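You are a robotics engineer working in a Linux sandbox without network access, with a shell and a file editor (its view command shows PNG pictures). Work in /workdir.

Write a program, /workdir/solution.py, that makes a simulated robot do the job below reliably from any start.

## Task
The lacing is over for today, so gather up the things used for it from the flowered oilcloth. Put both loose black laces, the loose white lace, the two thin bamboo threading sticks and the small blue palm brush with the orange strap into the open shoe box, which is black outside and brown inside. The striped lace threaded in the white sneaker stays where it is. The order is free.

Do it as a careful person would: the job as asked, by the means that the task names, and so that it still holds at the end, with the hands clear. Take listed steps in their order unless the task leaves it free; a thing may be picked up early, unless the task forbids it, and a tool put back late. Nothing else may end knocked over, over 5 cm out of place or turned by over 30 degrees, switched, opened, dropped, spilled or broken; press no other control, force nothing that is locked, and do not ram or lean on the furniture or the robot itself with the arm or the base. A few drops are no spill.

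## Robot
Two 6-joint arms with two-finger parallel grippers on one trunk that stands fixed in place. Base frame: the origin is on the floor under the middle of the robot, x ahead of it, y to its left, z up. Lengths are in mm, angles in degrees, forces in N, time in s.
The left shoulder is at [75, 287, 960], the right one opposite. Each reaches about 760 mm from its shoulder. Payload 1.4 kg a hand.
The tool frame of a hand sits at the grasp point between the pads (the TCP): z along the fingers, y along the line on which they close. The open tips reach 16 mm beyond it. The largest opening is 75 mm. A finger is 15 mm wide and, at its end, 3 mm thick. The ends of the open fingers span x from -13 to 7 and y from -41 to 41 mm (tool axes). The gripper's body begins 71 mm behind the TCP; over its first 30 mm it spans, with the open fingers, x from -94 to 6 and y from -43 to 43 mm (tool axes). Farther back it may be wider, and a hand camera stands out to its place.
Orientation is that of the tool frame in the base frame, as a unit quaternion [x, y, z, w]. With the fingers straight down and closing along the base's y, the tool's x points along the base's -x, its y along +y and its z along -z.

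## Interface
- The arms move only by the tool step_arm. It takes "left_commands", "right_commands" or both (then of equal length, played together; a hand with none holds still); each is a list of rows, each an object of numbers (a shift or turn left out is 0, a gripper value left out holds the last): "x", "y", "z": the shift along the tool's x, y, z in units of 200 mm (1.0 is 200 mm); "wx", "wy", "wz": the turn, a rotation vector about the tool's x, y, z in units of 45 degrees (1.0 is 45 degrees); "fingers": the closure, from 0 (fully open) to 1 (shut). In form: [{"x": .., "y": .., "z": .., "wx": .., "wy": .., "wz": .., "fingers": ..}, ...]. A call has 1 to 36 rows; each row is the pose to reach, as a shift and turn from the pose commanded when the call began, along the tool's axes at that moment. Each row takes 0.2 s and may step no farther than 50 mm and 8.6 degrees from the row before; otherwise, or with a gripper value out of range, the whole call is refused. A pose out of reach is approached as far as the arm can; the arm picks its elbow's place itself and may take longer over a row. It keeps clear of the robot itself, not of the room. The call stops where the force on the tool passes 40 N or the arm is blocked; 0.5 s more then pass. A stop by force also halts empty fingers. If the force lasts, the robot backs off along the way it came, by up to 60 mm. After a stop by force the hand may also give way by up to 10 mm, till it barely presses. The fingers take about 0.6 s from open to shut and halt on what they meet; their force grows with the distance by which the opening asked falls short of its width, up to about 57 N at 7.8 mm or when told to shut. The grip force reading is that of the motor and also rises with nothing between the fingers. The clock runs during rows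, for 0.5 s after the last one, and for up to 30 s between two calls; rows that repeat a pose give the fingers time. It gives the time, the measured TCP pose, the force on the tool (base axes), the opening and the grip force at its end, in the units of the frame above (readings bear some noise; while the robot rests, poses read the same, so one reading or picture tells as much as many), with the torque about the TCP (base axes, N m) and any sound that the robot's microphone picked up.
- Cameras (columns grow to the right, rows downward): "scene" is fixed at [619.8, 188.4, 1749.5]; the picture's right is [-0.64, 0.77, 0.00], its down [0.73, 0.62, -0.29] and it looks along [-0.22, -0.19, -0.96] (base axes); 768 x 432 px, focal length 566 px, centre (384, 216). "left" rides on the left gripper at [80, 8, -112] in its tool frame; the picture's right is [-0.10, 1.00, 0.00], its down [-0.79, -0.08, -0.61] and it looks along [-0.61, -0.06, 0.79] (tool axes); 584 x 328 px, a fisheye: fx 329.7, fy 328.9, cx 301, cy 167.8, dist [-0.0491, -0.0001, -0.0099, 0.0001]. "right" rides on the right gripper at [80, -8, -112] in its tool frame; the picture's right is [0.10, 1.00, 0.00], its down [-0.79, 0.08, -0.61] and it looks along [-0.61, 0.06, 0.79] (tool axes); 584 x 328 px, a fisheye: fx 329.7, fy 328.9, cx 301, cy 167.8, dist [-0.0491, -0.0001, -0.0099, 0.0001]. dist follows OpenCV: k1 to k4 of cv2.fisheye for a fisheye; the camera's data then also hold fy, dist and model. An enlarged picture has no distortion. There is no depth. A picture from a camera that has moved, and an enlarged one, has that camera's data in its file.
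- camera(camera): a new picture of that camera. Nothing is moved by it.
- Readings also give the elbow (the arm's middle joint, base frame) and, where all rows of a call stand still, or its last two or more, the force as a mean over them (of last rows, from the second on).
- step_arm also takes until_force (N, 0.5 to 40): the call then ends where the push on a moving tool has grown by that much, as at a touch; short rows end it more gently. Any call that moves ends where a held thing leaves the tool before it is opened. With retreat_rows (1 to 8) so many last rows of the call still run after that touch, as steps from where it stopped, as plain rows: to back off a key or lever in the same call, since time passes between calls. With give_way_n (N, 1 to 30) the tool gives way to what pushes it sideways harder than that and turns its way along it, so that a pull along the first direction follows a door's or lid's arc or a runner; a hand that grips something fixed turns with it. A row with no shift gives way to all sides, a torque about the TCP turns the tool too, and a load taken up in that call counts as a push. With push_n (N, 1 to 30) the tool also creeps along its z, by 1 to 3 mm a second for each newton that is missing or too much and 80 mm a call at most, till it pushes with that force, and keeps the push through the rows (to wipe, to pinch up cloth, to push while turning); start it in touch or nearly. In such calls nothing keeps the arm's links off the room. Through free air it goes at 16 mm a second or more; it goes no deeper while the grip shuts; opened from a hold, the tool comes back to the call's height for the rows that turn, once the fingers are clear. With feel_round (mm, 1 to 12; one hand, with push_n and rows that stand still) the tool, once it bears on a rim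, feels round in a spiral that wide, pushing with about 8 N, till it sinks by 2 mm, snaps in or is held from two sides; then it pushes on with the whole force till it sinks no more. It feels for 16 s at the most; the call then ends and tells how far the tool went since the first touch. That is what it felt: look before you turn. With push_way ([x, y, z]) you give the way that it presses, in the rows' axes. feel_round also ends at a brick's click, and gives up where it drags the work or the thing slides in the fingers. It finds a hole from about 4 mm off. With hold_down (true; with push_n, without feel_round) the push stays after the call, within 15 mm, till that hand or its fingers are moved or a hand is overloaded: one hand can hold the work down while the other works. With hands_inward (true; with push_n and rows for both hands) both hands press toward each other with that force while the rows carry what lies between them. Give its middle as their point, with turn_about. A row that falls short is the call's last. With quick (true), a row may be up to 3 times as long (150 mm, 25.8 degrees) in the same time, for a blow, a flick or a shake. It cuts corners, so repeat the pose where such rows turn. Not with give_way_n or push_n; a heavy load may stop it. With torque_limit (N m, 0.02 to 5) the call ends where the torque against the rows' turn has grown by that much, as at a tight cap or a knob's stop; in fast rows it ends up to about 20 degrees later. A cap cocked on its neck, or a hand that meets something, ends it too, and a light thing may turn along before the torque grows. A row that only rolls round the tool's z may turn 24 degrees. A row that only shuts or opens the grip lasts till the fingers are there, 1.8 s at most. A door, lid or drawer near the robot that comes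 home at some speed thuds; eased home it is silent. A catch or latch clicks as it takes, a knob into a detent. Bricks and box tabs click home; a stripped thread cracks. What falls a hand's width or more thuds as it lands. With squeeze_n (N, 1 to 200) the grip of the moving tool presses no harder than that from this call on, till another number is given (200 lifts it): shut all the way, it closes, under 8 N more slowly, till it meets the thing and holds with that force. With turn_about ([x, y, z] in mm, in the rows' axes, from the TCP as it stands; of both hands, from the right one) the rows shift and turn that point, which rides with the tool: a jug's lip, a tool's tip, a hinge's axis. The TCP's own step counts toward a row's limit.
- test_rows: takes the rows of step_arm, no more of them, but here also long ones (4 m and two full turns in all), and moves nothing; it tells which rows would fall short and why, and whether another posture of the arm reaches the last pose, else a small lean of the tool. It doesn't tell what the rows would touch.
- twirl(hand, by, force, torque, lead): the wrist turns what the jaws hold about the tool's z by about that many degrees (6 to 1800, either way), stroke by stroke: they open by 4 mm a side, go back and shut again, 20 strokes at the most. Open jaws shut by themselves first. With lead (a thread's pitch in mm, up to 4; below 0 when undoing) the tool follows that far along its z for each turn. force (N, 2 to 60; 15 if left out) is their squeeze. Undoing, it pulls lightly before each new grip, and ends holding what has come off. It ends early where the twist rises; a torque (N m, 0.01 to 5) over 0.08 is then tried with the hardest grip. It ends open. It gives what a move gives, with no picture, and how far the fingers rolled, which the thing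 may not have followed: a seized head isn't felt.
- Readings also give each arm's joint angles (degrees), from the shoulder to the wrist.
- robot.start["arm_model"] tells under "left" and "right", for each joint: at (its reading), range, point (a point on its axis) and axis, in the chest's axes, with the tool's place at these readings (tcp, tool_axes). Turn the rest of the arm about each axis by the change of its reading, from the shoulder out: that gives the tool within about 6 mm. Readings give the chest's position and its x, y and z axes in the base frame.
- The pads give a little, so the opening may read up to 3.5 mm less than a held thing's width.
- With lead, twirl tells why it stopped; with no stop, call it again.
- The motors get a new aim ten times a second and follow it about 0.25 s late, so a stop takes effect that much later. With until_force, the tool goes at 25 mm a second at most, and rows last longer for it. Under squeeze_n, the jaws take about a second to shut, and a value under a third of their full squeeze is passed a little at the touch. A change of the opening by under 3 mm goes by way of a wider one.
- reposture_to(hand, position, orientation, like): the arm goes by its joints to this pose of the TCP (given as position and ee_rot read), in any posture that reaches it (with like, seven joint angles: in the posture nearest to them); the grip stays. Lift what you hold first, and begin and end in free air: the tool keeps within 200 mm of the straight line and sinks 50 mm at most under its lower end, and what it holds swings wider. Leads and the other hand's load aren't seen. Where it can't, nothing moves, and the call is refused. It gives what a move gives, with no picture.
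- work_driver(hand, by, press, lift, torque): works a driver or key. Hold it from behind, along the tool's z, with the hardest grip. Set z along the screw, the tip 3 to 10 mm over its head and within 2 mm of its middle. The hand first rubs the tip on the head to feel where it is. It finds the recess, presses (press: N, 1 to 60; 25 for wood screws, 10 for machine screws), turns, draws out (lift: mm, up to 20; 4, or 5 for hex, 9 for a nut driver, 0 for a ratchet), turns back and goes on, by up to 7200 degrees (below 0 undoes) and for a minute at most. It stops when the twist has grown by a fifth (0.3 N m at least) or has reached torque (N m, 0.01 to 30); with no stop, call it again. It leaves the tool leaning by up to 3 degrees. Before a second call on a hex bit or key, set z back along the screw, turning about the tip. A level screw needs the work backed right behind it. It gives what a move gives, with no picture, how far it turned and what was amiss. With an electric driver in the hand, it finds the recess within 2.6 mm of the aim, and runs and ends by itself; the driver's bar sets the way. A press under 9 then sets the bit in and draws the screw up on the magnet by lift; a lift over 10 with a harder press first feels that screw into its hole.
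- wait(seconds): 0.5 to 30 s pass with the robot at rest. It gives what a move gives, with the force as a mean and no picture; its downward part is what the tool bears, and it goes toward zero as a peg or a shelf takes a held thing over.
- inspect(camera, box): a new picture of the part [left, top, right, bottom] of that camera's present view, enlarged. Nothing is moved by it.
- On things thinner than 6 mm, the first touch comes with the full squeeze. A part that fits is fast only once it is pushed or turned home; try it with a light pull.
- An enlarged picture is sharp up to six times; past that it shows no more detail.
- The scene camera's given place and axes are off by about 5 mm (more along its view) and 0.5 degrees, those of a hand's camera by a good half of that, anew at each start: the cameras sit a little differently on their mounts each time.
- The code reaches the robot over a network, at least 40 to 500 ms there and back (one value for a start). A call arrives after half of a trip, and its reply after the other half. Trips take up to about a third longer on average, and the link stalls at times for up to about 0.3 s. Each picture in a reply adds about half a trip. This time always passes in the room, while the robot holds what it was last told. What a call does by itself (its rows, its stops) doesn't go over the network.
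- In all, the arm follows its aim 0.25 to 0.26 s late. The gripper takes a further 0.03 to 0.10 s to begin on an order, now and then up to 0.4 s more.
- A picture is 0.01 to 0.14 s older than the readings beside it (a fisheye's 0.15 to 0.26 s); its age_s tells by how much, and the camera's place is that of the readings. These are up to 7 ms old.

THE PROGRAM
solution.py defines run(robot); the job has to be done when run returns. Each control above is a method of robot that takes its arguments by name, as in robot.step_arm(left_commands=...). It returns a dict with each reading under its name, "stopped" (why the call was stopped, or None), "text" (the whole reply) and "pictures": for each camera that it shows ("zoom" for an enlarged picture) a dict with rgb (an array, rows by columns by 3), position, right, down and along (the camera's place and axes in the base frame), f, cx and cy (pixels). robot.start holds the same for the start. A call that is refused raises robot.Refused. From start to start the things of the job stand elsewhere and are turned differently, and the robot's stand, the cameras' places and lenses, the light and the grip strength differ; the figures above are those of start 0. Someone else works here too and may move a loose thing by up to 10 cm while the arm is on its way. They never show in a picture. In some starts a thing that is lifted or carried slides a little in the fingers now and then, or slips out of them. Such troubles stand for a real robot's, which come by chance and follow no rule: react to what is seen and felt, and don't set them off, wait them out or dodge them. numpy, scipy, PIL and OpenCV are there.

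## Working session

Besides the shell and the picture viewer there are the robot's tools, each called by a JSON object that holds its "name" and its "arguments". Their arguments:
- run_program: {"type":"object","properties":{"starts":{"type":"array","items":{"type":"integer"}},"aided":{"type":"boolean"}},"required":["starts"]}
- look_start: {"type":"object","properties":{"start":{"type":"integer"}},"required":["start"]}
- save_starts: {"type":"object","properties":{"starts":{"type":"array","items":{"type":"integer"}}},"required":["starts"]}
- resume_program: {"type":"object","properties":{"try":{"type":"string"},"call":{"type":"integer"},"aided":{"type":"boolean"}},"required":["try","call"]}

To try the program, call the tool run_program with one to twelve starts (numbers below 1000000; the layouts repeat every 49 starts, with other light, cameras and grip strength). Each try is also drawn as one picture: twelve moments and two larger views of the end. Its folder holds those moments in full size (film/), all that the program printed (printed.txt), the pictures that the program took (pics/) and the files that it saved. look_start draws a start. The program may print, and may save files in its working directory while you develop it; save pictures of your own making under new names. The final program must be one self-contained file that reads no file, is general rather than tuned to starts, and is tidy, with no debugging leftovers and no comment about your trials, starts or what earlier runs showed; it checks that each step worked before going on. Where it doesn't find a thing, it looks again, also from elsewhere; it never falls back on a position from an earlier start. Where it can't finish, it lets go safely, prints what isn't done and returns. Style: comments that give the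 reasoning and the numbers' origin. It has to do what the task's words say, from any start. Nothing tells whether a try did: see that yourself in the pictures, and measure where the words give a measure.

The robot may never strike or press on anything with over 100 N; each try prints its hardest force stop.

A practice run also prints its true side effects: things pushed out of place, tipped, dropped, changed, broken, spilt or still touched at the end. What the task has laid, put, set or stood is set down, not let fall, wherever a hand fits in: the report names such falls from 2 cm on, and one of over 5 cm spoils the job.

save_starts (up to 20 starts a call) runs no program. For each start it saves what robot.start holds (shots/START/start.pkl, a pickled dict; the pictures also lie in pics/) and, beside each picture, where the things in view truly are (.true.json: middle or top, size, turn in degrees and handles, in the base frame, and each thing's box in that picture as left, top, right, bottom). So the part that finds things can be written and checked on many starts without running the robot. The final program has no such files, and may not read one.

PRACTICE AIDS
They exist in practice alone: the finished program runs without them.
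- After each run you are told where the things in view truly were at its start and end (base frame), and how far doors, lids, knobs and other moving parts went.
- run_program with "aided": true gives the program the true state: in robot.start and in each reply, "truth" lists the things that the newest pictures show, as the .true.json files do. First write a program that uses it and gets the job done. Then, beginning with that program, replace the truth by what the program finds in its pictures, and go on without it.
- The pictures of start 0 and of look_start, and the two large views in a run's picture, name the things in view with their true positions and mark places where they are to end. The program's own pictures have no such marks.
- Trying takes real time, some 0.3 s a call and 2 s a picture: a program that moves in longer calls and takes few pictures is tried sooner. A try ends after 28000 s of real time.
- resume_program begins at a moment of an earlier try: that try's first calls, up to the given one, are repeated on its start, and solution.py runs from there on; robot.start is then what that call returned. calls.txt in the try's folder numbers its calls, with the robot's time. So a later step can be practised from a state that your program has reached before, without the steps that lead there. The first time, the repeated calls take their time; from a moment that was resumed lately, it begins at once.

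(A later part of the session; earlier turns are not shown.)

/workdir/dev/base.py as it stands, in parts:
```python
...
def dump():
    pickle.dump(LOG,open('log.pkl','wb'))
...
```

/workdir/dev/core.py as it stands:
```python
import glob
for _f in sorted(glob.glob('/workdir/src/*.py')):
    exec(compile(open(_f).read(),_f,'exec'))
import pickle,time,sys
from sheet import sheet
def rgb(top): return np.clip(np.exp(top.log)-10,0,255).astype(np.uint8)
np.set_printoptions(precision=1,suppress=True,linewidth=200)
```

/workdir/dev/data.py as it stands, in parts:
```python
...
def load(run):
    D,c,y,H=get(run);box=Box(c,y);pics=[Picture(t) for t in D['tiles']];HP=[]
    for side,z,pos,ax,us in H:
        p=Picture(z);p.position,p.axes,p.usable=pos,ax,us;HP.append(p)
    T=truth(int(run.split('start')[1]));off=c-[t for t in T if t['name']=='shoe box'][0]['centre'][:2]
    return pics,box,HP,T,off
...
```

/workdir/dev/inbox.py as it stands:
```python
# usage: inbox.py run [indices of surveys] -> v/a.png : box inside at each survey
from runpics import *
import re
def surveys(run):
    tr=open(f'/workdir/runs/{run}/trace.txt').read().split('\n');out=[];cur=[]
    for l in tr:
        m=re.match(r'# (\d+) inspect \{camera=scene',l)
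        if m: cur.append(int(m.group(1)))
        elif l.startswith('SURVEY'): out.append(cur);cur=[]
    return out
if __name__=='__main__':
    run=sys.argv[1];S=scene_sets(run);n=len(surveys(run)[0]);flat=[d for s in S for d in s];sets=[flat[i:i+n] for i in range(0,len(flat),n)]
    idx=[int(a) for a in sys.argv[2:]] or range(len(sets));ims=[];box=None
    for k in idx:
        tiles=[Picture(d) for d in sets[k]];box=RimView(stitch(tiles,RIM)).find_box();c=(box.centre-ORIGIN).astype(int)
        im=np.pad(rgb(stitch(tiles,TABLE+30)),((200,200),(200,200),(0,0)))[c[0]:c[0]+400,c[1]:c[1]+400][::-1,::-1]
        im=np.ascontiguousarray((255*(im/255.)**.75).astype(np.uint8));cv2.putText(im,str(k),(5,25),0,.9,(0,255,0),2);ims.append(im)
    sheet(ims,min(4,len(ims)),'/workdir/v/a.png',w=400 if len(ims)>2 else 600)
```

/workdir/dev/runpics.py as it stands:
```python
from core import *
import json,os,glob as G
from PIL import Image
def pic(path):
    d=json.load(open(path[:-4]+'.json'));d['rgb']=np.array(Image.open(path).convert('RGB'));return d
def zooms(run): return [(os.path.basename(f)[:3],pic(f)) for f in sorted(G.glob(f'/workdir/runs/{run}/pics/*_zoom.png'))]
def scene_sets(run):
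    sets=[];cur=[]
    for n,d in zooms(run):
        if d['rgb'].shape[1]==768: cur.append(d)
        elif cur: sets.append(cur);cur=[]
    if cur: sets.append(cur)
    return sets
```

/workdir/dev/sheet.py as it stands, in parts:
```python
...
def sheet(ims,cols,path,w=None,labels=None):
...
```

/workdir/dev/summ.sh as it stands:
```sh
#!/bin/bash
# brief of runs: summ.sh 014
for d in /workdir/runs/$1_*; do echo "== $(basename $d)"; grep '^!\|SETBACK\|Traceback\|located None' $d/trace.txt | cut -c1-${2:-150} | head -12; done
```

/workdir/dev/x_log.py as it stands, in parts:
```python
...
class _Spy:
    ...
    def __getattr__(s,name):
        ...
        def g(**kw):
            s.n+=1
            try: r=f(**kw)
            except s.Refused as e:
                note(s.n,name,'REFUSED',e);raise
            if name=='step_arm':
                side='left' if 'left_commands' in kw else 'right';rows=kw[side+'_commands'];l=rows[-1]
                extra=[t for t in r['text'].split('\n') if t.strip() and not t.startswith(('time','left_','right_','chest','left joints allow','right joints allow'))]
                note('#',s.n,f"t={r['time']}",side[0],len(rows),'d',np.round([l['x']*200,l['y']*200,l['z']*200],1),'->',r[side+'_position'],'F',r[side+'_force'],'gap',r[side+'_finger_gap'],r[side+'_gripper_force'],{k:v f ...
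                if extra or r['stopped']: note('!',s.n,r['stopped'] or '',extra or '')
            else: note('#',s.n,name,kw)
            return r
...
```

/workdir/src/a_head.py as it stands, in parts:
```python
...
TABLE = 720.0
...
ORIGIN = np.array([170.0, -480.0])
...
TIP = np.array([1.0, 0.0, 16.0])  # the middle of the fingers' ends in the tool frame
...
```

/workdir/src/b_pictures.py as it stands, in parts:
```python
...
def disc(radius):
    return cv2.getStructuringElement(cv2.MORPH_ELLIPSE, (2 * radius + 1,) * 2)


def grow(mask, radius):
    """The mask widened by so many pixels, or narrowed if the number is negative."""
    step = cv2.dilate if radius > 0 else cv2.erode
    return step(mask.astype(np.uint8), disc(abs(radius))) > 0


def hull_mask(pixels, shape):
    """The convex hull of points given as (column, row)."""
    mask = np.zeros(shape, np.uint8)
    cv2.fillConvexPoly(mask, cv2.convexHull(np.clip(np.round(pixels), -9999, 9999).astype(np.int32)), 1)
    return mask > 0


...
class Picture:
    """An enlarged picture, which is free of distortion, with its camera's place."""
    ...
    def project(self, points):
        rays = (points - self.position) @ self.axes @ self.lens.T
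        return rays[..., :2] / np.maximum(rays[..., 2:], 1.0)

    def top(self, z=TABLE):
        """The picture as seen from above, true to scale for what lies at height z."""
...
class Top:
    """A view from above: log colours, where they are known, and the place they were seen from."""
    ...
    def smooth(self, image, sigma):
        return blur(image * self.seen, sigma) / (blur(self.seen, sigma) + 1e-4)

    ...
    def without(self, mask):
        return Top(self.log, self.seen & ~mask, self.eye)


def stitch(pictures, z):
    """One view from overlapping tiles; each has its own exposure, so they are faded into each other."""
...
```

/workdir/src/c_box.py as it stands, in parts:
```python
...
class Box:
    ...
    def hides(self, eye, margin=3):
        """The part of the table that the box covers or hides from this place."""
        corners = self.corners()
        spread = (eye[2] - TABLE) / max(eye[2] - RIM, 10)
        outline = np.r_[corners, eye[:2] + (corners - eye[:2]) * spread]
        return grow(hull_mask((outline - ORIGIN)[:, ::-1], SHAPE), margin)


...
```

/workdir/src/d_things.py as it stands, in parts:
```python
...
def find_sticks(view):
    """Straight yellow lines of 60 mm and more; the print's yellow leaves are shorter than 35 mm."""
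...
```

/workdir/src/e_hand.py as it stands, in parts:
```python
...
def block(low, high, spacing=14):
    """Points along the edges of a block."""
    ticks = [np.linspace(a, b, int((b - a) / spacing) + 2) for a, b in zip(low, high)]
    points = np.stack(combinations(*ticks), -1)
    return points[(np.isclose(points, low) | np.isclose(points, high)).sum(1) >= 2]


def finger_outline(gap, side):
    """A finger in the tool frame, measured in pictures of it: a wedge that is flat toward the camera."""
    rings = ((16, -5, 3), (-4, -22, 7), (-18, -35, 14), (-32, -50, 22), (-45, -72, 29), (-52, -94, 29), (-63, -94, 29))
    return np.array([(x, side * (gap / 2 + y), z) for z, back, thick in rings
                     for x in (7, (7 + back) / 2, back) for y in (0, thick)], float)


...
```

View /workdir/runs/014_start3/film.png

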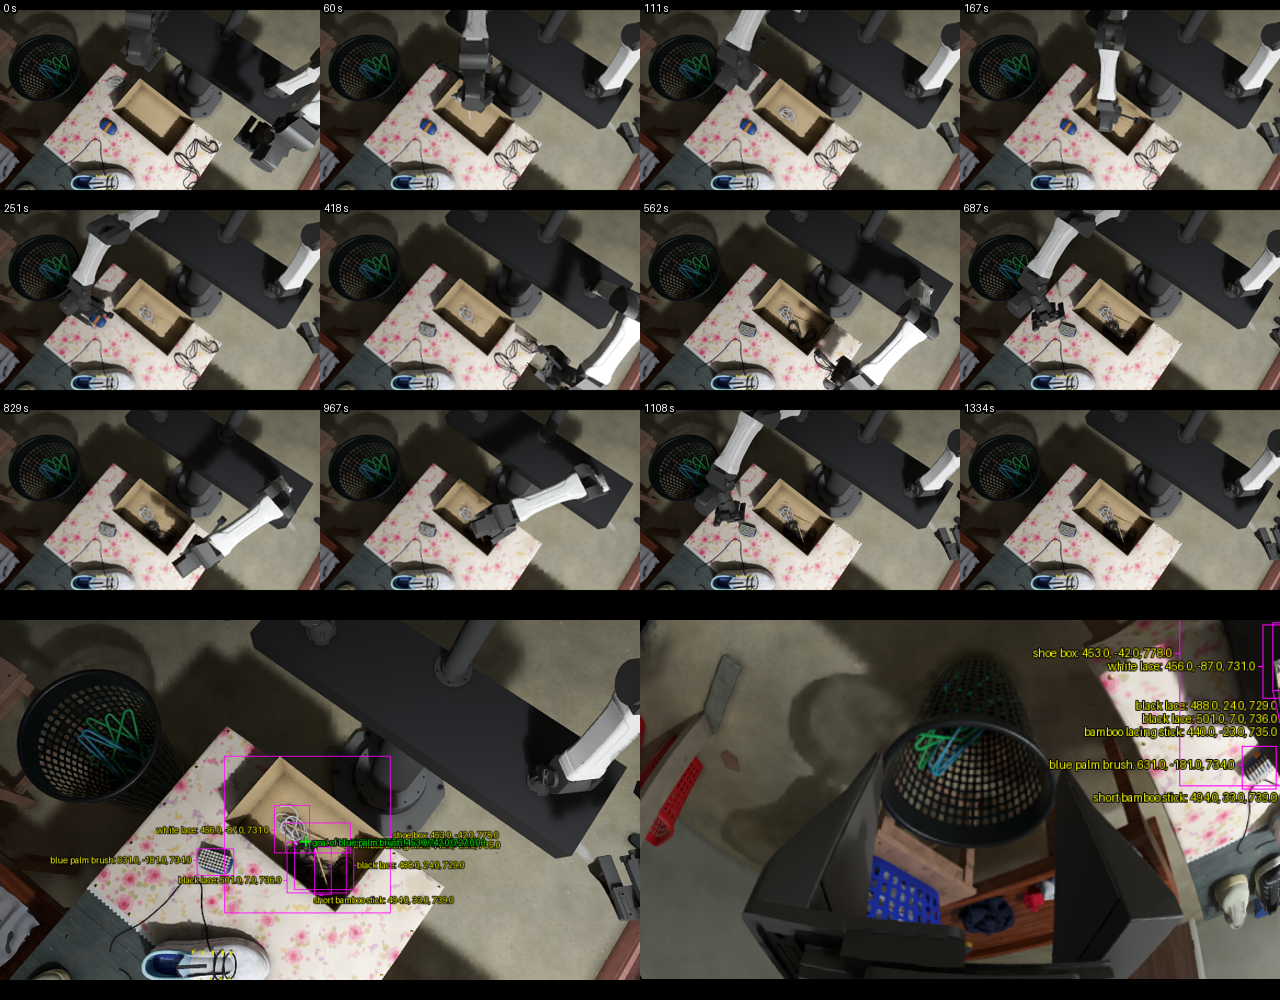

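```bash
cd /workdir && grep -B7 -A1 '^! 164' runs/014_start3/trace.txt | cut -c1-150; cd dev; cat > crop.py <<'E'
# crop.py run survey x y z [half] -> also hand zooms given after
from runpics import *
from inbox import surveys
def sets(run):
    n=len(surveys(run)[0]);flat=[d for s in scene_sets(run) for d in s];return [flat[i:i+n] for i in range(0,len(flat),n)]
def crop(top,xy,half=100,k=3):
    c=(np.array(xy)-ORIGIN).astype(int)+200;im=np.pad(rgb(top),((200,200),(200,200),(0,0)))[c[0]-half:c[0]+half,c[1]-half:c[1]+half][::-1,::-1]
    return cv2.resize(np.ascontiguousarray(im),None,fx=k,fy=k,interpolation=cv2.INTER_CUBIC)
def handpics(run):
    D=pickle.load(open(f'/workdir/runs/{run}/dump.pkl','rb'));Z=[d for n,d in zooms(run) if d['rgb'].shape[1]!=768];out=[]
    for (n,side,pos,ax,tips,axes,gap,c,y),d in zip(D,Z):
        p=Picture(d);tool=axes;p.position,p.axes=pos,ax;tcp=tips-axes@TIP
        for part in (finger_outline(gap,-1),finger_outline(gap,1),block((-94,-70,-75),(7,70,-55))):
            p.usable&=~grow(hull_mask(p.project(tcp+part@tool.T),p.usable.shape),12)
        out.append((n,p,tips,Box(c,y),d['rgb']))
    return out
E
python3 - <<'E'
from crop import *
run='014_start3';S=sets(run);t=[Picture(d) for d in S[4]]
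ims=[crop(stitch(t,TABLE+19),(615,-195),70)]
H=[h for h in handpics(run) if h[0]>164 and np.linalg.norm(h[2][:2]-[620,-190])<40]
for h in H[:2]: ims.append(crop(h[1].top(TABLE+19),(615,-195),70))
ims.append(cv2.resize(H[1][4],(420,420)))
sheet(ims,4,'../v/a.png',w=400)
E
```

```text
# 160 t=254.4 r 1 d [-0.6 -0.6  2.4] -> (618.2 -252.9 744.9) F (1.4 -0.1 3.8) gap 75 0 
# 161 t=255.4 r 1 d [-0.3 -0.6  2.4] -> (618.2 -253 744.8) F (0.4 -0.4 4.2) gap 75 0 
  down True [ 609.1 -251.4  730.7] [ 609.  -250.9  720. ] 717.94
# 162 t=256.9 r 3 d [0. 0. 0.] -> (618.9 -253.4 743.6) F (3.6 -0.5 1) gap 49.3 55 {squeeze_n=200}
  placing {hand=right tips=[484.  -29.7 723.5] gap=75 cost=43.27 yaw=148.08 pitch=-5 lean=0}
# 163 t=261.1 r 16 d [  17.7   45.7 -162.7] -> (616.1 -253.1 889.6) F (12 0.3 0.2) gap 49.3 54.9 
# 164 t=268.2 r 36 d [181.8 -78.5  -5.2] -> (543.4 -111.9 902.3) F (1.5 0.7 0.8) gap 0 39 
! 164 stopped in row 32 (right hand): the held thing left the tool; the commanded pose is now the measured one (stopped in row 32 (right hand): the he
SETBACK the right arm stopped: stopped in row 32 (right hand): the held thing left the tool; the commanded pose is now the measured one
```

View /workdir/v/a.png

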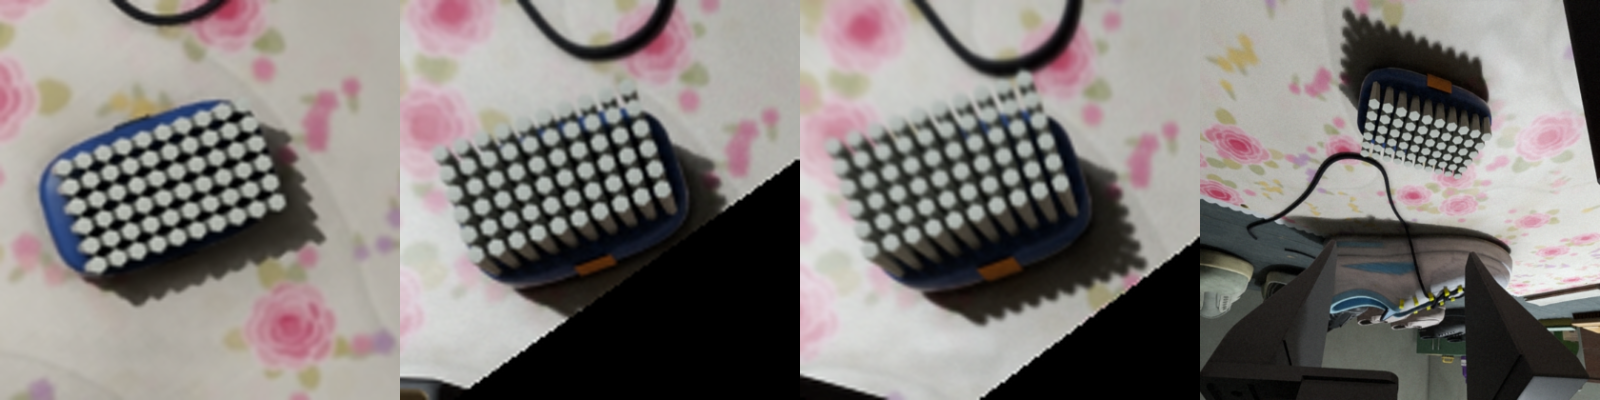

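```bash
cd /workdir && for r in 014_start11; do echo == $r; grep '^!\|SETBACK\|SURVEY\|FETCH\|placing\|  set \|rake\|things\|view\|None' runs/$r/trace.txt | sed 's/ True 0 0//g' | cut -c1-200 | uniq | head -60; done;  grep -B6 -A3 '^!' runs/014_start17/trace.txt | cut -c1-250; grep -B7 -A3 '^!' runs/014_start6/trace.txt | cut -c1-150
```

```text
== 014_start11
SURVEY box [495.2  31.2] 12.93
  things ((white lace [ 425.6 -205.9] 1919) (blue palm brush [ 679.9 -241.7] 3727 True 85 0) (black lace [535.4 303.1] 3224) (black lace [412.2 321.1] 2755) (bamboo stick [ 496.3 -145.9] 367 True 120 
FETCH bamboo stick [ 496.3 -145.9] {hand=right tips=[ 496.3 -145.9  720. ] gap=18 cost=3.5 yaw=348.2 pitch=5 lean=0}
  placing {hand=right tips=[473.1  -6.7 728.2] gap=24 cost=30.69 yaw=147.93 pitch=0 lean=0}
  set True [468.6 -11.3 751.7] [473.1  -6.7 728.2] 2.3
SURVEY box [499.2  22.4] 11.43
  things ((white lace [ 426.5 -206. ] 1944) (blue palm brush [ 679.9 -241.5] 3723 True 85 0) (black lace [535.3 303. ] 3207) (black lace [412.2 320.9] 2766))
FETCH white lace [ 426.5 -206. ] {hand=right tips=[ 428.2 -207.   720. ] gap=75 cost=22.98 yaw=330 pitch=0 lean=0}
  placing {hand=right tips=[558.   34.3 726.4] gap=75 cost=33.19 yaw=11.43 pitch=35 lean=0}
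  located None tips [558.1  34.4 877.7]
  set False [560.7  36.3 741.9] [558.   34.3 726.4] 9.8
SURVEY box [499.2  22.4] 11.41
  things ((blue palm brush [ 679.9 -241.5] 3715 True 85 0) (black lace [535.4 303. ] 3201) (black lace [412.2 321. ] 2764))
FETCH blue palm brush [ 679.9 -241.5] {hand=right tips=[ 680.  -241.6  720. ] gap=75 cost=78.5 yaw=250.03 pitch=-35 lean=10}
  placing {hand=right tips=[566.   -4.9 740.7] gap=75 cost=110.33 yaw=131.41 pitch=-10 lean=-18}
  set True [567.2  -5.9 751.2] [566.   -4.9 740.7] 48
SURVEY box [499.4  22.4] 11.44
  things ((black lace [535.5 303.3] 3211) (black lace [412.2 321. ] 2756))
FETCH black lace [412.2 321. ] {hand=left tips=[419.1 317.  720. ] gap=75 cost=40.6 yaw=330 pitch=0 lean=0}
  placing {hand=left tips=[480.   43.  723.5] gap=55 cost=29.56 yaw=221.44 pitch=-5 lean=0}
  set False [480.5  42.4 737.6] [480.   43.  723.5] 4.3
SURVEY box [499.5  22.5] 11.44
  things ((black lace [543.9 305.8] 2787))
FETCH black lace [543.9 305.8] {hand=left tips=[547.5 319.3 720. ] gap=75 cost=61.91 yaw=75 pitch=0 lean=0}
  placing {hand=left tips=[480.   43.  723.5] gap=55 cost=38.44 yaw=221.44 pitch=-5 lean=0}
  set False [481.6  42.4 737.7] [480.   43.  723.5] 5.5
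SURVEY box [499.5  22.5] 11.44
  things ()
  view [676.4  58.3] 101.44 None
  view [ 445.  -111.5] 11.44 {hand=right tips=[ 452.6 -140.   910.1] gap=75 cost=3.94 yaw=285 pitch=-25 lean=0}
  things ()
  view [601.8 -79.8] 11.44 {hand=right tips=[ 568.8 -109.3  907.2] gap=75 cost=13.41 yaw=270 pitch=-25 lean=10}
  things ()
  view [554.  156.4] 11.44 {hand=left tips=[546.4 185.  910.1] gap=75 cost=3.94 yaw=105 pitch=-25 lean=0}
  things ()
  view [397.2 124.7] 11.44 {hand=left tips=[397.2 154.2 910.1] gap=75 cost=5.98 yaw=90 pitch=-25 lean=0}
  things ()
  view [ 448.2 -211.8] 0 {hand=right tips=[ 448.2 -241.4  910.1] gap=75 cost=3.01 yaw=270 pitch=-25 lean=0}
  things ()
  view [448.2 314.8] 0 {hand=left tips=[448.2 344.4 910.1] gap=75 cost=3.01 yaw=90 pitch=-25 lean=0}
  things ()
  view [ 648.6 -211.8] 0 {hand=right tips=[ 609.1 -231.8  907.2] gap=75 cost=14.32 yaw=255 pitch=-25 lean=10}
  things ()
  view [648.6 314.8] 0 {hand=left tips=[609.1 294.9 907.2] gap=75 cost=14.32 yaw=255 pitch=-25 lean=10}
  things ()
  view [676.4  58.3] 101.44 None
  view [ 445.  -111.5] 11.44 {hand=right tips=[ 452.6 -140.   910.1] gap=75 cost=3.94 yaw=285 pitch=-25 lean=0}
  things ()
  view [601.8 -79.8] 11.44 {hand=right tips=[ 568.8 -109.3  907.2] gap=75 cost=13.41 yaw=270 pitch=-25 lean=10}
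  things ()
  view [554.  156.4] 11.44 {hand=left tips=[546.4 185.  910.1] gap=75 cost=3.94 yaw=105 pitch=-25 lean=0}
  things ()
  view [397.2 124.7] 11.44 {hand=left tips=[397.2 154.2 910.1] gap=75 cost=5.98 yaw=90 pitch=-25 lean=0}
  things ()
  view [ 448.2 -211.8] 0 {hand=right tips=[ 448.2 -241.4  910.1] gap=75 cost=3.01 yaw=270 pitch=-25 lean=0}
  things ()
  view [448.2 314.8] 0 {hand=left tips=[448.2 344.4 910.1] gap=75 cost=3.01 yaw=90 pitch=-25 lean=0}
  things ()
  view [ 648.6 -211.8] 0 {hand=right tips=[ 609.1 -231.8  907.2] gap=75 cost=14.32 yaw=255 pitch=-25 lean=10}
  things ()
# 164 t=225.9 r 1 d [-0.1  0.   2.5] -> (418.6 0.8 764.7) F (2.1 4.1 5.6) gap 50.8 56.8 
# 165 t=226.7 r 1 d [ 0.2 -0.  -3. ] -> (418.2 0 765) F (-1.9 0.7 5.1) gap 50.8 57.2 
# 166 t=227.4 r 1 d [ 0.2 -0.  -3. ] -> (418.5 -0.1 766) F (5.8 7.5 2.3) gap 50.8 57.1 
# 167 t=228.2 r 1 d [ 0.2 -0.  -3. ] -> (418 -0.4 767) F (1.2 4.9 2.1) gap 50.8 57.2 
  set True [424.5 -13.9 754.4] [420.6 -22.7 737.3] 50.8
# 168 t=229.7 r 3 d [0. 0. 0.] -> (419.1 1.4 767.6) F (0.8 1.5 -0.1) gap 74.7 0 {squeeze_n=200}
! 168  (right hand out of reach, approached as far as the arm can: row 1 (row 1: the arm can't take that pose from this posture; short by 0.0 mm and 3.0 degrees))
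SETBACK the right arm stopped: short of its goal
# 169 t=233.0 r 14 d [   2.4   -8.2 -145.7] -> (411.3 -14.4 893.6) F (2.7 2.9 -0.9) gap 74.7 0.1 
# 170 t=239.8 r 31 d [ 419.7  222.2 -122. ] -> (176.6 -430.1 1004.1) F (0.2 1.1 -1.5) gap 74.7 0 
# 247 t=449.1 l 1 d [ 1.1 -0.2  2.3] -> (404.1 170.4 735.1) F (0.1 -0.5 3.1) gap 17.9 0 
# 248 t=450.2 l 1 d [ 1.1 -0.2  2.3] -> (403.6 171 731.5) F (-0.9 -0.6 2.5) gap 17.9 0.1 
# 249 t=451.3 l 1 d [ 0.8 -0.5  2.5] -> (403.4 170.4 730.5) F (-3.3 1.6 5.1) gap 17.9 0 
# 250 t=452.4 l 1 d [ 0.8 -0.2  2.6] -> (403.5 170.6 730.4) F (-6 1.8 9.9) gap 17.9 0 
# 251 t=453.4 l 1 d [1.5 0.  2. ] -> (403.9 171 730.1) F (-8.8 3.6 15.8) gap 17.9 0.1 
  down True [411.2 155.  724.9] [412.6 154.1 720. ] 721.13
# 252 t=454.6 l 3 d [0. 0. 0.] -> (405.6 169.3 730.7) F (0.2 -0.2 -0.8) gap 0 0.1 {squeeze_n=200}
! 252 stopped in row 1 (left hand): the force on the tool passed its limit at 40 N (the readings are from after the stop); the commanded pose is now t
SETBACK the left arm stopped: stopped in row 1 (left hand): the force on the tool passed its limit at 40 N (the readings are from after the stop); the
# 253 t=458.7 l 16 d [-106.4   -1.6 -139.5] -> (404.3 171.1 899.2) F (0.7 0.4 -2.9) gap 0 0.2 
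! 253  (stops so far: 1, the hardest at 40 N)
# 254 t=464.9 l 27 d [ 113.6  267.3 -218.1] -> (190.1 442.3 1005.6) F (-0.7 -2.6 -2.5) gap 0 0.1 
! 254  (stops so far: 1, the hardest at 40 N)
# 255 inspect {camera=scene box=(0 139 272 292)}
# 256 inspect {camera=scene box=(0 279 272 432)}
# 257 inspect {camera=scene box=(248 0 520 153)}
--
# 260 inspect {camera=scene box=(496 0 768 153)}
# 261 inspect {camera=scene box=(496 139 768 292)}
# 262 inspect {camera=scene box=(496 279 768 432)}
SURVEY box [427.7   3.3] 18.04
  things ((bamboo stick [ 467.8 -189.7] 433 False 142 0.96) (bamboo stick [469.5 215.5] 350 True 114 0.96))
FETCH bamboo stick [469.5 215.5] {hand=left tips=[458.3 219.8 720. ] gap=18 cost=6 yaw=338.76 pitch=0 lean=0}
# 263 t=476.9 l 18 d [  -7.7 -343.6   93.1] -> (461.9 237.4 911.9) F (-5.2 1.2 -0.8) gap 17.9 0.1 
! 263  (stops so far: 1, the hardest at 40 N)
# 264 t=478.7 l 5 d [-1.   0.5 30. ] -> (463.6 236.8 884.7) F (-0.2 0.3 2) gap 17.9 0.1 
! 264  (stops so far: 1, the hardest at 40 N)
# 265 inspect {camera=left box=(110 0 490 190)}
  located [  2.7 -11.5   0.7  -2.6  -2.6  -3.1] tips [465.7 224.9 869.4]
# 266 t=481.2 l 2 d [ 4.7 -7.6  8.7] -> (456.2 230.4 874.5) F (1.7 0.7 0.9) gap 17.9 0.1 
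! 266  (stops so far: 1, the hardest at 40 N)
# 267 camera {camera=scene}
  box 0.72 (0.89 [-0.3 -2.3])
# 268 t=483.5 l 4 d [-3.6 -0.5 49.1] -> (457.8 229 828.5) F (-0.6 0.6 2.7) gap 17.9 0.1 
! 268  (stops so far: 1, the hardest at 40 N)
# 269 inspect {camera=left box=(110 0 490 190)}
  located [  2.6 -13.1   0.4  -2.6  -2.3  -3.1] tips [459.5 216.3 812.9]
# 270 t=486.4 l 4 d [-1.   1.6 43. ] -> (455.7 231.4 784.4) F (-0.1 -0.5 1.3) gap 17.9 0.2 
! 270  (stops so far: 1, the hardest at 40 N)
# 271 inspect {camera=left box=(110 0 490 190)}
  located [  2.6 -15.3   0.8  -2.5  -2.2  -3.4] tips [457.3 216.6 769.2]
# 272 t=489.1 l 3 d [-2.   2.7 29.3] -> (457.6 235 754.7) F (0.5 -0.6 1.5) gap 17.9 0.1 
! 272  (stops so far: 1, the hardest at 40 N)
# 273 t=490.2 l 1 d [ 0.2 -0.3  2.5] -> (457.6 234.8 752.5) F (0.7 -0.7 1.3) gap 17.9 0.1 
! 273  (stops so far: 1, the hardest at 40 N)
# 274 t=491.3 l 1 d [ 0.2 -0.2  2.5] -> (457.8 234.6 750.4) F (0.1 0 1.6) gap 17.9 0 
! 274  (stops so far: 1, the hardest at 40 N)
# 275 t=492.4 l 1 d [ 0.4 -0.1  2.5] -> (457.8 234.8 747.9) F (0 -0.2 1.6) gap 17.9 0 
! 275  (stops so far: 1, the hardest at 40 N)
# 276 t=493.4 l 1 d [ 0.3 -0.2  2.5] -> (457 234.8 744.3) F (-4.4 0.3 2.9) gap 17.9 0.1 
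! 276  (stops so far: 1, the hardest at 40 N)
# 277 t=494.5 l 1 d [-0.1 -0.1  2.5] -> (456.9 234.9 743) F (-0.4 -0.9 1.3) gap 17.9 0 
! 277  (stops so far: 1, the hardest at 40 N)
# 278 t=495.6 l 1 d [-0.1 -0.2  2.5] -> (456.6 234.7 739.5) F (-0.1 0.4 1) gap 17.9 0.1 
! 278  (stops so far: 1, the hardest at 40 N)
# 279 t=496.6 l 1 d [-0.2 -0.   2.5] -> (457.2 234.8 737.6) F (0.7 -0.7 1.2) gap 17.9 0.2 
! 279  (stops so far: 1, the hardest at 40 N)
# 280 t=497.7 l 1 d [ 0.  -0.2  2.5] -> (457 234.7 736.7) F (0.5 0 3.7) gap 17.9 0.1 
! 280  (stops so far: 1, the hardest at 40 N)
# 281 t=498.7 l 1 d [-0.2 -0.1  2.5] -> (457 234.6 736.7) F (0.9 -0.3 4.1) gap 17.9 0.1 
! 281  (stops so far: 1, the hardest at 40 N)
  down True [458.6 219.7 721.5] [458.3 219.8 720. ] 721.5
# 282 t=500.4 l 3 d [0. 0. 0.] -> (457 233.6 736.5) F (-0.6 0.4 3.7) gap 2.3 56 {squeeze_n=200}
! 282  (stops so far: 1, the hardest at 40 N)
  placing {hand=left tips=[448.8  35.4 723. ] gap=24 cost=29.66 yaw=213.04 pitch=0 lean=0}
# 283 t=505.1 l 18 d [   9.     4.2 -209.2] -> (455.7 233.6 930.5) F (8.6 -1 -0.3) gap 2.3 55.9 
! 283  (stops so far: 1, the hardest at 40 N)
# 284 t=511.3 l 27 d [ -46.  -177.7   -5.7] -> (445.1 53.1 938.2) F (-3.2 2.5 -1.5) gap 2.3 56.2 
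! 284  (stops so far: 1, the hardest at 40 N)
# 285 t=513.6 l 7 d [-0.2  1.8 49.9] -> (445.9 51.8 888.5) F (-2.7 2.7 -0.8) gap 2.3 56.1 
! 285  (stops so far: 1, the hardest at 40 N)
# 286 inspect {camera=left box=(110 0 490 190)}
  located [  0.4 -23.5   0.7  -2.4  -0.7  -3.1] tips [446.8  29.  873.2]
# 287 t=515.9 l 2 d [ 5.2 -3.6 12.4] -> (445.5 55.1 867) F (6 -5.9 -0.4) gap 2.3 56 
! 287  (stops so far: 1, the hardest at 40 N)
# 288 t=516.9 l 1 d [ 3.6 -1.8 -9.2] -> (446.5 57.5 875.7) F (0.1 -0.7 -0.3) gap 2.3 56 
! 288  (stops so far: 1, the hardest at 40 N)
# 289 camera {camera=scene}
  box 0.69 (0.8 [ 0.8 -2.3])
# 290 t=521.1 l 13 d [ -4.1   3.5 102.9] -> (449.3 55.6 786.1) F (-1.4 0.8 1.5) gap 2.3 56.2 
! 290  (stops so far: 1, the hardest at 40 N)
# 291 t=522.3 l 1 d [-0.  -2.8 11.9] -> (447.9 57.3 774.2) F (3.3 -1.4 1.7) gap 2.3 56.5 
! 291  (stops so far: 1, the hardest at 40 N)
# 292 t=523.3 l 1 d [ 0.1 -0.4  2.5] -> (447.1 57.9 770.9) F (-0.5 0 0.4) gap 2.3 56.7 
! 292  (stops so far: 1, the hardest at 40 N)
# 293 t=524.4 l 1 d [0.2 0.  2.5] -> (447.4 58.4 769.4) F (-0.8 0.3 1.2) gap 2.3 55.9 
! 293  (stops so far: 1, the hardest at 40 N)
# 294 t=525.5 l 1 d [-0.   0.1  2.5] -> (447.1 58.3 766.3) F (-2.4 1.5 1.1) gap 2.3 56 
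! 294  (stops so far: 1, the hardest at 40 N)
# 295 t=526.5 l 1 d [0.1 0.2 2.5] -> (446.6 59 763.2) F (-5.7 3.3 2) gap 2.3 56 
! 295  (stops so far: 1, the hardest at 40 N)
# 296 t=527.6 l 1 d [0.1 0.7 2.5] -> (446.5 59.1 761.2) F (-0.1 -0.7 1.2) gap 2.3 56.2 
! 296  (stops so far: 1, the hardest at 40 N)
# 297 t=528.7 l 1 d [0.1 0.8 2.5] -> (445.9 59.5 757.4) F (-2.6 1.6 1.5) gap 2.3 55.6 
! 297  (stops so far: 1, the hardest at 40 N)
# 298 t=529.7 l 1 d [0.3 1.1 2.4] -> (445.5 60 753.9) F (-4.2 3.6 1.1) gap 2.3 56.7 
! 298  (stops so far: 1, the hardest at 40 N)
# 299 t=530.8 l 1 d [0.3 1.5 2.4] -> (446.6 59.2 751.3) F (-3.3 2.9 1.8) gap 2.3 55.8 
! 299  (stops so far: 1, the hardest at 40 N)
# 300 t=531.9 l 1 d [0.1 0.8 2.5] -> (447.3 59.4 750) F (-4.7 3.5 2.9) gap 2.3 56.2 
! 300  (stops so far: 1, the hardest at 40 N)
# 301 t=533.0 l 1 d [-0.3  0.7  2.5] -> (448.9 58.7 749.5) F (-4 2.8 2.2) gap 2.3 56.2 
! 301  (stops so far: 1, the hardest at 40 N)
# 302 t=534.1 l 1 d [-0.   0.1  2.5] -> (450.6 58.8 748.7) F (-2.9 1.9 2.9) gap 2.3 56.4 
! 302  (stops so far: 1, the hardest at 40 N)
# 303 t=535.1 l 1 d [-0.   0.1  2.5] -> (452.1 58.9 746.8) F (-3.3 2.8 4.1) gap 2.3 56 
! 303  (stops so far: 1, the hardest at 40 N)
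# 304 t=536.4 l 2 d [-2.2 -1.   2.5] -> (452.2 57.7 746.9) F (-0.2 0.6 2.9) gap 2.3 56.4 
! 304  (stops so far: 1, the hardest at 40 N)
# 305 t=537.4 l 1 d [-0.   0.1  2.5] -> (452.5 58.1 745.4) F (-0.7 1 3.7) gap 2.3 56.3 
! 305  (stops so far: 1, the hardest at 40 N)
# 306 t=538.7 l 2 d [-2.2 -1.4  2.6] -> (452.7 57.4 743.7) F (1.6 -1.5 4.2) gap 2.3 56.1 
! 306  (stops so far: 1, the hardest at 40 N)
  set False [454.3  34.6 728.4] [448.8  35.4 723. ] 2.3
# 307 t=545.0 l 3 d [0. 0. 0.] -> (454.8 54.6 743.7) F (0.3 0.2 4) gap 24.4 0.1 {squeeze_n=200}
! 307  (stops so far: 1, the hardest at 40 N)
# 308 t=547.6 l 9 d [  7.    5.9 -58. ] -> (451.7 57.5 779.6) F (1.4 -1.2 -0.7) gap 24.4 0.1 
! 308  (stops so far: 1, the hardest at 40 N)
# 309 t=550.3 l 9 d [  3.2  -6.4 -97.4] -> (449.2 59.9 876.6) F (0.4 0 -2) gap 24.4 0.1 
! 309  (stops so far: 1, the hardest at 40 N)
# 310 t=553.0 l 3 d [0. 0. 0.] -> (449.9 59.1 880.9) F (0.4 0.6 -0.4) gap 0 17.7 {squeeze_n=20}
! 310  (stops so far: 1, the hardest at 40 N)
# 311 t=554.9 l 5 d [  0.6  -3.5 -29.9] -> (447.6 61.8 906.3) F (-0.3 0 -1.6) gap 0 17.9 
! 311  (stops so far: 1, the hardest at 40 N)
# 312 t=562.9 l 36 d [  22.8 -458.9  -71.1] -> (195.5 437.1 1008.8) F (0.8 -1.4 -2.2) gap 0 17.5 
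! 312  (stops so far: 1, the hardest at 40 N)
# 313 t=565.2 l 7 d [-2.7 17.1 -2.3] -> (186.8 450.3 1012.7) F (-0.4 -1.1 -1.4) gap 0 18.2 
! 313  (stops so far: 1, the hardest at 40 N)
# 314 inspect {camera=scene box=(0 139 272 292)}
# 315 inspect {camera=scene box=(0 279 272 432)}
# 316 inspect {camera=scene box=(248 0 520 153)}
--
# 319 inspect {camera=scene box=(496 0 768 153)}
# 320 inspect {camera=scene box=(496 139 768 292)}
# 321 inspect {camera=scene box=(496 279 768 432)}
SURVEY box [427.3   3. ] 18.01
  things ((bamboo stick [ 467.9 -189.7] 432 False 142 0.95))
  view [ 467.9 -189.7] 6.76 {hand=right tips=[ 467.9 -219.3  910.1] gap=75 cost=4.77 yaw=270 pitch=-25 lean=0}
# 322 t=580.3 r 33 d [-58.9 337.  100.2] -> (472.4 -216.3 926.1) F (-5 -0.1 -1.1) gap 74.9 0.1 
! 322  (stops so far: 1, the hardest at 40 N)
# 323 inspect {camera=right box=(110 0 490 190)}
  located [  4.7 -20.1  -3.7  -1.    0.6  -3. ] tips [ 476.8 -229.1  908.1]
  things ((bamboo stick [ 467.9 -190.3] 433 False 142 0.96))
  view [ 467.9 -190.3] 6.77 {hand=right tips=[ 467.9 -219.8  910.1] gap=75 cost=4.77 yaw=270 pitch=-25 lean=0}
# 324 t=584.1 r 3 d [ 6.3 -9.4  1. ] -> (463.4 -210.8 919.3) F (5.1 -1 0.5) gap 74.9 0 
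! 324  (stops so far: 1, the hardest at 40 N)
# 325 inspect {camera=right box=(110 0 490 190)}
  located [  4.5 -19.9  -4.   -1.    0.8  -3. ] tips [ 467.5 -223.2  901.1]
  things ((bamboo stick [ 468.5 -190.2] 433 False 142 0.95))
FETCH bamboo stick [ 468.5 -190.2] {hand=right tips=[ 468.5 -190.2  720. ] gap=18 cost=0 yaw=6.79 pitch=0 lean=0}
# 326 t=592.6 r 27 d [30.3  3.8 22.5] -> (465.9 -172.1 922.2) F (-1.8 -0.7 0.5) gap 17.7 0 
! 326  (stops so far: 1, the hardest at 40 N)
# 327 t=594.5 r 5 d [ 0.5 -0.5 30. ] -> (466.8 -171 894.2) F (3 1.1 1.2) gap 17.7 0 
! 327  (stops so far: 1, the hardest at 40 N)
# 328 inspect {camera=right box=(110 0 490 190)}
  located [  3.7 -11.4  -1.4  -0.5  -0.4  -3.4] tips [ 469.9 -182.3  876.8]
# 329 t=596.9 r 2 d [ 2.6 -7.7 15.7] -> (464.2 -176.3 879.3) F (-3.1 0.6 0.4) gap 17.7 0.1 
! 329  (stops so far: 1, the hardest at 40 N)
# 330 t=598.0 r 1 d [-1.1 -2.7 -0. ] -> (464.3 -179.7 876.4) F (-8.3 -1.8 -2.3) gap 17.7 0.1 
! 330  (stops so far: 1, the hardest at 40 N)
# 331 camera {camera=scene}
  box 0.69 (0.93 [-0.1 -2.6])
# 332 t=600.3 r 4 d [-2.3  0.8 49. ] -> (468.9 -178.5 828.9) F (6.6 2.8 1) gap 17.7 0.1 
! 332  (stops so far: 1, the hardest at 40 N)
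# 333 inspect {camera=right box=(110 0 490 190)}
  located [ 2.7 -9.4 -1.4 -0.6 -0.5 -3.1] tips [ 470.8 -188.1  811.5]
# 334 t=603.3 r 4 d [ 2.2 -1.8 41.5] -> (466.9 -180.5 789.9) F (3.9 1.7 1.7) gap 17.7 0.1 
! 334  (stops so far: 1, the hardest at 40 N)
# 335 inspect {camera=right box=(110 0 490 190)}
  located [ 2.6 -9.6 -1.5 -0.5 -0.5 -3.1] tips [ 468.6 -190.2  772.4]
# 336 t=606.0 r 3 d [-0.5 -0.2 32.4] -> (466.1 -181.6 754.9) F (-3.1 -0.6 2.7) gap 17.7 0.1 
! 336  (stops so far: 1, the hardest at 40 N)
# 337 t=607.1 r 1 d [-0.7  0.5  2.5] -> (465.4 -181.6 752.7) F (-3.3 0.1 1.9) gap 17.7 0 
! 337  (stops so far: 1, the hardest at 40 N)
# 338 t=608.1 r 1 d [-1.   0.4  2.5] -> (464.9 -181.4 748.8) F (-5 -1.6 1.7) gap 17.7 0.1 
! 338  (stops so far: 1, the hardest at 40 N)
# 339 t=609.3 r 1 d [-1.3  0.3  2.5] -> (466 -181 746.8) F (-5 -1 1.1) gap 17.7 0 
! 339  (stops so far: 1, the hardest at 40 N)
# 340 t=610.4 r 1 d [-0.7  0.2  2.5] -> (466.5 -180.4 744.9) F (-4.3 -1.2 2.2) gap 17.7 0 
! 340  (stops so far: 1, the hardest at 40 N)
# 341 t=611.4 r 1 d [-0.4 -0.1  2.5] -> (467.1 -181.1 742) F (-4.7 -1.3 1.2) gap 17.7 0 
! 341  (stops so far: 1, the hardest at 40 N)
# 342 t=612.5 r 1 d [-0.2  0.3  2.5] -> (467 -180.1 738.6) F (-8.6 -2.7 2.3) gap 17.7 0 
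! 342  (stops so far: 1, the hardest at 40 N)
# 343 t=613.6 r 1 d [-0.2 -0.2  2.5] -> (468.2 -180.4 736.3) F (-6.4 -1.1 1.1) gap 17.7 0 
! 343  (stops so far: 1, the hardest at 40 N)
# 344 t=614.6 r 1 d [0.4 0.1 2.5] -> (469.2 -180.1 736.2) F (-1.1 -0.8 2.1) gap 17.7 0 
! 344  (stops so far: 1, the hardest at 40 N)
# 345 t=615.7 r 1 d [-0.1 -0.   2.5] -> (469.1 -179.8 736) F (-3 -0.8 2.3) gap 17.7 0.1 
! 345  (stops so far: 1, the hardest at 40 N)
# 346 t=616.8 r 1 d [-0.1 -0.   2.5] -> (469.3 -180.2 735.8) F (-4.3 -0.9 3.9) gap 17.7 0 
! 346  (stops so far: 1, the hardest at 40 N)
# 347 t=617.9 r 1 d [-0.1 -0.   2.5] -> (469.1 -180.1 735.5) F (-6.5 -1 5.1) gap 17.7 0 
! 347  (stops so far: 1, the hardest at 40 N)
  down True [ 470.4 -189.9  718. ] [ 468.5 -190.2  720. ] 717.9
# 348 t=619.6 r 3 d [0. 0. 0.] -> (469.8 -179.2 735.6) F (0.7 -0.3 4.3) gap 2.3 55.7 {squeeze_n=200}
! 348  (stops so far: 1, the hardest at 40 N)
  placing {hand=right tips=[384.   39.4 726.1] gap=24 cost=67.36 yaw=18.01 pitch=0 lean=12}
# 349 t=624.2 r 18 d [   4.8    1.5 -213.7] -> (468.5 -180.2 930.4) F (4.3 1.5 1) gap 2.3 56 
! 349  (stops so far: 1, the hardest at 40 N)
# 350 t=629.1 r 20 d [ 46.  236.3   3.4] -> (386.6 42 938.9) F (-1.1 -2.1 0.5) gap 2.3 56.2 
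! 350  (stops so far: 1, the hardest at 40 N)
# 351 t=631.5 r 7 d [  1.8 -12.1  48.4] -> (386.9 44.4 890.6) F (5.3 4.7 1.7) gap 2.3 56.1 
! 351  (stops so far: 1, the hardest at 40 N)
# 352 inspect {camera=right box=(110 0 490 190)}
  located [  3.  -10.9  -3.5  -0.7  -0.2  -3.3] tips [387.8  36.5 871.5]
# 353 t=633.7 r 1 d [ 2.5  1.8 11.1] -> (381.9 46.2 873) F (8.5 7.4 0.7) gap 2.3 56.1 
! 353  (stops so far: 1, the hardest at 40 N)
# 354 t=634.9 r 1 d [-1.4  2.2 -6.8] -> (381 46.9 873.2) F (5.7 5 -0.8) gap 2.3 56.1 
! 354  (stops so far: 1, the hardest at 40 N)
# 355 t=635.9 r 1 d [-2.1  1.2 -6.8] -> (382.1 47.9 880.7) F (1 0.8 -2.6) gap 2.3 56.1 
! 355  (stops so far: 1, the hardest at 40 N)
# 356 camera {camera=scene}
  box 0.66 (0.75 [ 0.7 -2.1])
# 357 t=640.2 r 13 d [  3.4 -26.3 101.2] -> (384.6 47.9 791.8) F (-4.3 -2.4 1.9) gap 2.3 56.2 
! 357  (stops so far: 1, the hardest at 40 N)
# 358 t=641.2 r 1 d [ 1.7 -2.2 10.3] -> (381.8 45.8 779.8) F (-5.7 -4.2 0.6) gap 2.3 56.2 
! 358  (stops so far: 1, the hardest at 40 N)
# 359 t=642.3 r 1 d [-0.9 -0.   2.5] -> (382.2 46.8 776.8) F (-2.4 -1.7 1) gap 2.3 56.1 
! 359  (stops so far: 1, the hardest at 40 N)
# 360 t=643.4 r 1 d [-0.6 -0.4  2.5] -> (382.8 47.1 775.3) F (-3.3 -2.5 1.9) gap 2.3 55.3 
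! 360  (stops so far: 1, the hardest at 40 N)
# 361 t=644.5 r 1 d [-0.2 -0.4  2.5] -> (383.3 47.7 773.4) F (-2.6 -2.3 1.4) gap 2.3 55.6 
! 361  (stops so far: 1, the hardest at 40 N)
# 362 t=645.6 r 1 d [ 0.1 -0.6  2.4] -> (383.1 47.6 768.6) F (-9.9 -7.1 1) gap 2.3 56.3 
! 362  (stops so far: 1, the hardest at 40 N)
# 363 t=646.6 r 1 d [-0.  -0.6  2.4] -> (383.1 47.1 766.2) F (-3.6 -3.4 1.9) gap 2.3 55.7 
! 363  (stops so far: 1, the hardest at 40 N)
# 364 t=647.7 r 1 d [-0.1 -0.3  2.5] -> (383.8 47.7 765.9) F (-2.5 -2 1.2) gap 2.3 56 
! 364  (stops so far: 1, the hardest at 40 N)
# 365 t=648.8 r 1 d [-0.  -0.5  2.4] -> (383.6 47.5 761.6) F (-4.1 -2.8 1.1) gap 2.3 56.4 
! 365  (stops so far: 1, the hardest at 40 N)
# 366 t=649.8 r 1 d [ 0.2 -0.4  2.5] -> (384.8 49.2 761.4) F (0 -0.5 1.3) gap 2.3 56.3 
! 366  (stops so far: 1, the hardest at 40 N)
# 367 t=650.9 r 1 d [-0.  -0.5  2.4] -> (385.2 49 759.9) F (-0.1 -0.1 1.7) gap 2.3 55.5 
! 367  (stops so far: 1, the hardest at 40 N)
# 368 t=652.0 r 1 d [ 1.3 -0.9  2.4] -> (384.4 48.4 756.8) F (-1.4 -1 2.2) gap 2.3 56.1 
! 368  (stops so far: 1, the hardest at 40 N)
# 369 t=653.0 r 1 d [ 0.8 -0.7  2.4] -> (382.6 47.2 753.2) F (-5.5 -5.2 2.9) gap 2.3 56.2 
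! 369  (stops so far: 1, the hardest at 40 N)
# 370 t=654.1 r 1 d [-0.3 -0.5  2.4] -> (383.1 47.4 752.1) F (-1.9 -1.3 1.5) gap 2.3 56.1 
! 370  (stops so far: 1, the hardest at 40 N)
  set False [384.   39.4 732.9] [384.   39.4 726.1] 2.3
# 371 t=655.8 r 3 d [0. 0. 0.] -> (382.8 47.1 750.4) F (-2.8 -2.7 1.4) gap 24.4 0.1 {squeeze_n=200}
! 371  (stops so far: 1, the hardest at 40 N)
# 372 t=658.2 r 8 d [ -1.5   9.7 -47.7] -> (379.8 43.4 783.4) F (-0.6 -0.8 -2.2) gap 24.4 0 
! 372  (stops so far: 1, the hardest at 40 N)
# 373 t=660.9 r 9 d [  4.7  18.3 -93. ] -> (381.1 43.4 887.2) F (-2.8 -2.1 -1.5) gap 24.4 0.1 
! 373  (stops so far: 1, the hardest at 40 N)
# 374 t=663.6 r 3 d [0. 0. 0.] -> (381.1 44 888.3) F (-0.4 -0.7 0.7) gap 0 18.6 {squeeze_n=20}
! 374  (stops so far: 1, the hardest at 40 N)
# 375 t=665.3 r 4 d [  0.5   5.9 -29.4] -> (379.8 42 910.6) F (0.3 1.4 -1.1) gap 0 18 
! 375  (stops so far: 1, the hardest at 40 N)
# 376 t=671.3 r 26 d [ 343.  -324.4 -193.6] -> (186.9 -416.5 1016.5) F (0.1 2 -3) gap 0 18.5 
! 376  (stops so far: 1, the hardest at 40 N)
# 377 inspect {camera=scene box=(0 139 272 292)}
# 378 inspect {camera=scene box=(0 279 272 432)}
# 379 inspect {camera=scene box=(248 0 520 153)}
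```

```bash
cd /workdir/dev && sed -i "s/'chest','left joints allow'/'chest','stops so far','left joints allow'/" x_log.py && sed -i "s/grep '^!/grep -v 'stops so far' \$d\/trace.txt | grep '^!/; s/ \$d\/trace.txt | cut/ | cut/" summ.sh && cat summ.sh && python3 - <<'E'
from crop import *
run='014_start11';S=sets(run);t=[Picture(d) for d in S[0]];v=stitch(t,TABLE+2)
def ym(v,xy):
    y=cv2.morphologyEx(v.smooth(v.yellow,1),cv2.MORPH_TOPHAT,disc(5));T=Top(np.log(np.dstack([np.clip(y*1000,0,255)]*3)+10),v.seen,None);return crop(T,xy,110)
ims=[crop(v,(470,-140),110),ym(v,(470,-140))]
t=[Picture(d) for d in S[-1]];v=stitch(t,TABLE+2);ims+=[crop(v,(548,197),110),ym(v,(548,197))]
H=[h for h in handpics(run) if np.linalg.norm(h[2][:2]-[546,185])<25 and h[2][2]>895]
v=H[0][1].top(TABLE+2);ims+=[crop(v,(548,197),110),ym(v,(548,197))]
b=H[0][3];print([(s.middle,s.length,s.score) for s in find_sticks(v.without(b.hides(H[0][1].position)))])
H=[h for h in handpics(run)][:3];v=H[1][1].top(TABLE+2);ims+=[crop(v,(470,-140),110),ym(v,(470,-140))]
for h in H: print([(s.middle,s.length,s.score) for s in find_sticks(h[1].top(TABLE+2).without(b.hides(h[1].position)))])
sheet(ims,4,'../v/a.png',w=380)
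E
```

```text
#!/bin/bash
# brief of runs: summ.sh 014
for d in /workdir/runs/$1_*; do echo "== $(basename $d)"; grep -v 'stops so far' $d/trace.txt | grep '^!\|SETBACK\|Traceback\|located None' | cut -c1-${2:-150} | head -12; done
[]
[(array([ 496.3, -146.4]), np.float64(120.0000060703879), np.float32(0.8893652))]
[(array([ 510.8, -149.7]), np.float64(86.00018018042933), np.float32(0.9164364))]
[(array([ 479.6, -143.1]), np.float64(86.00003823887852), np.float32(0.8569184))]
```

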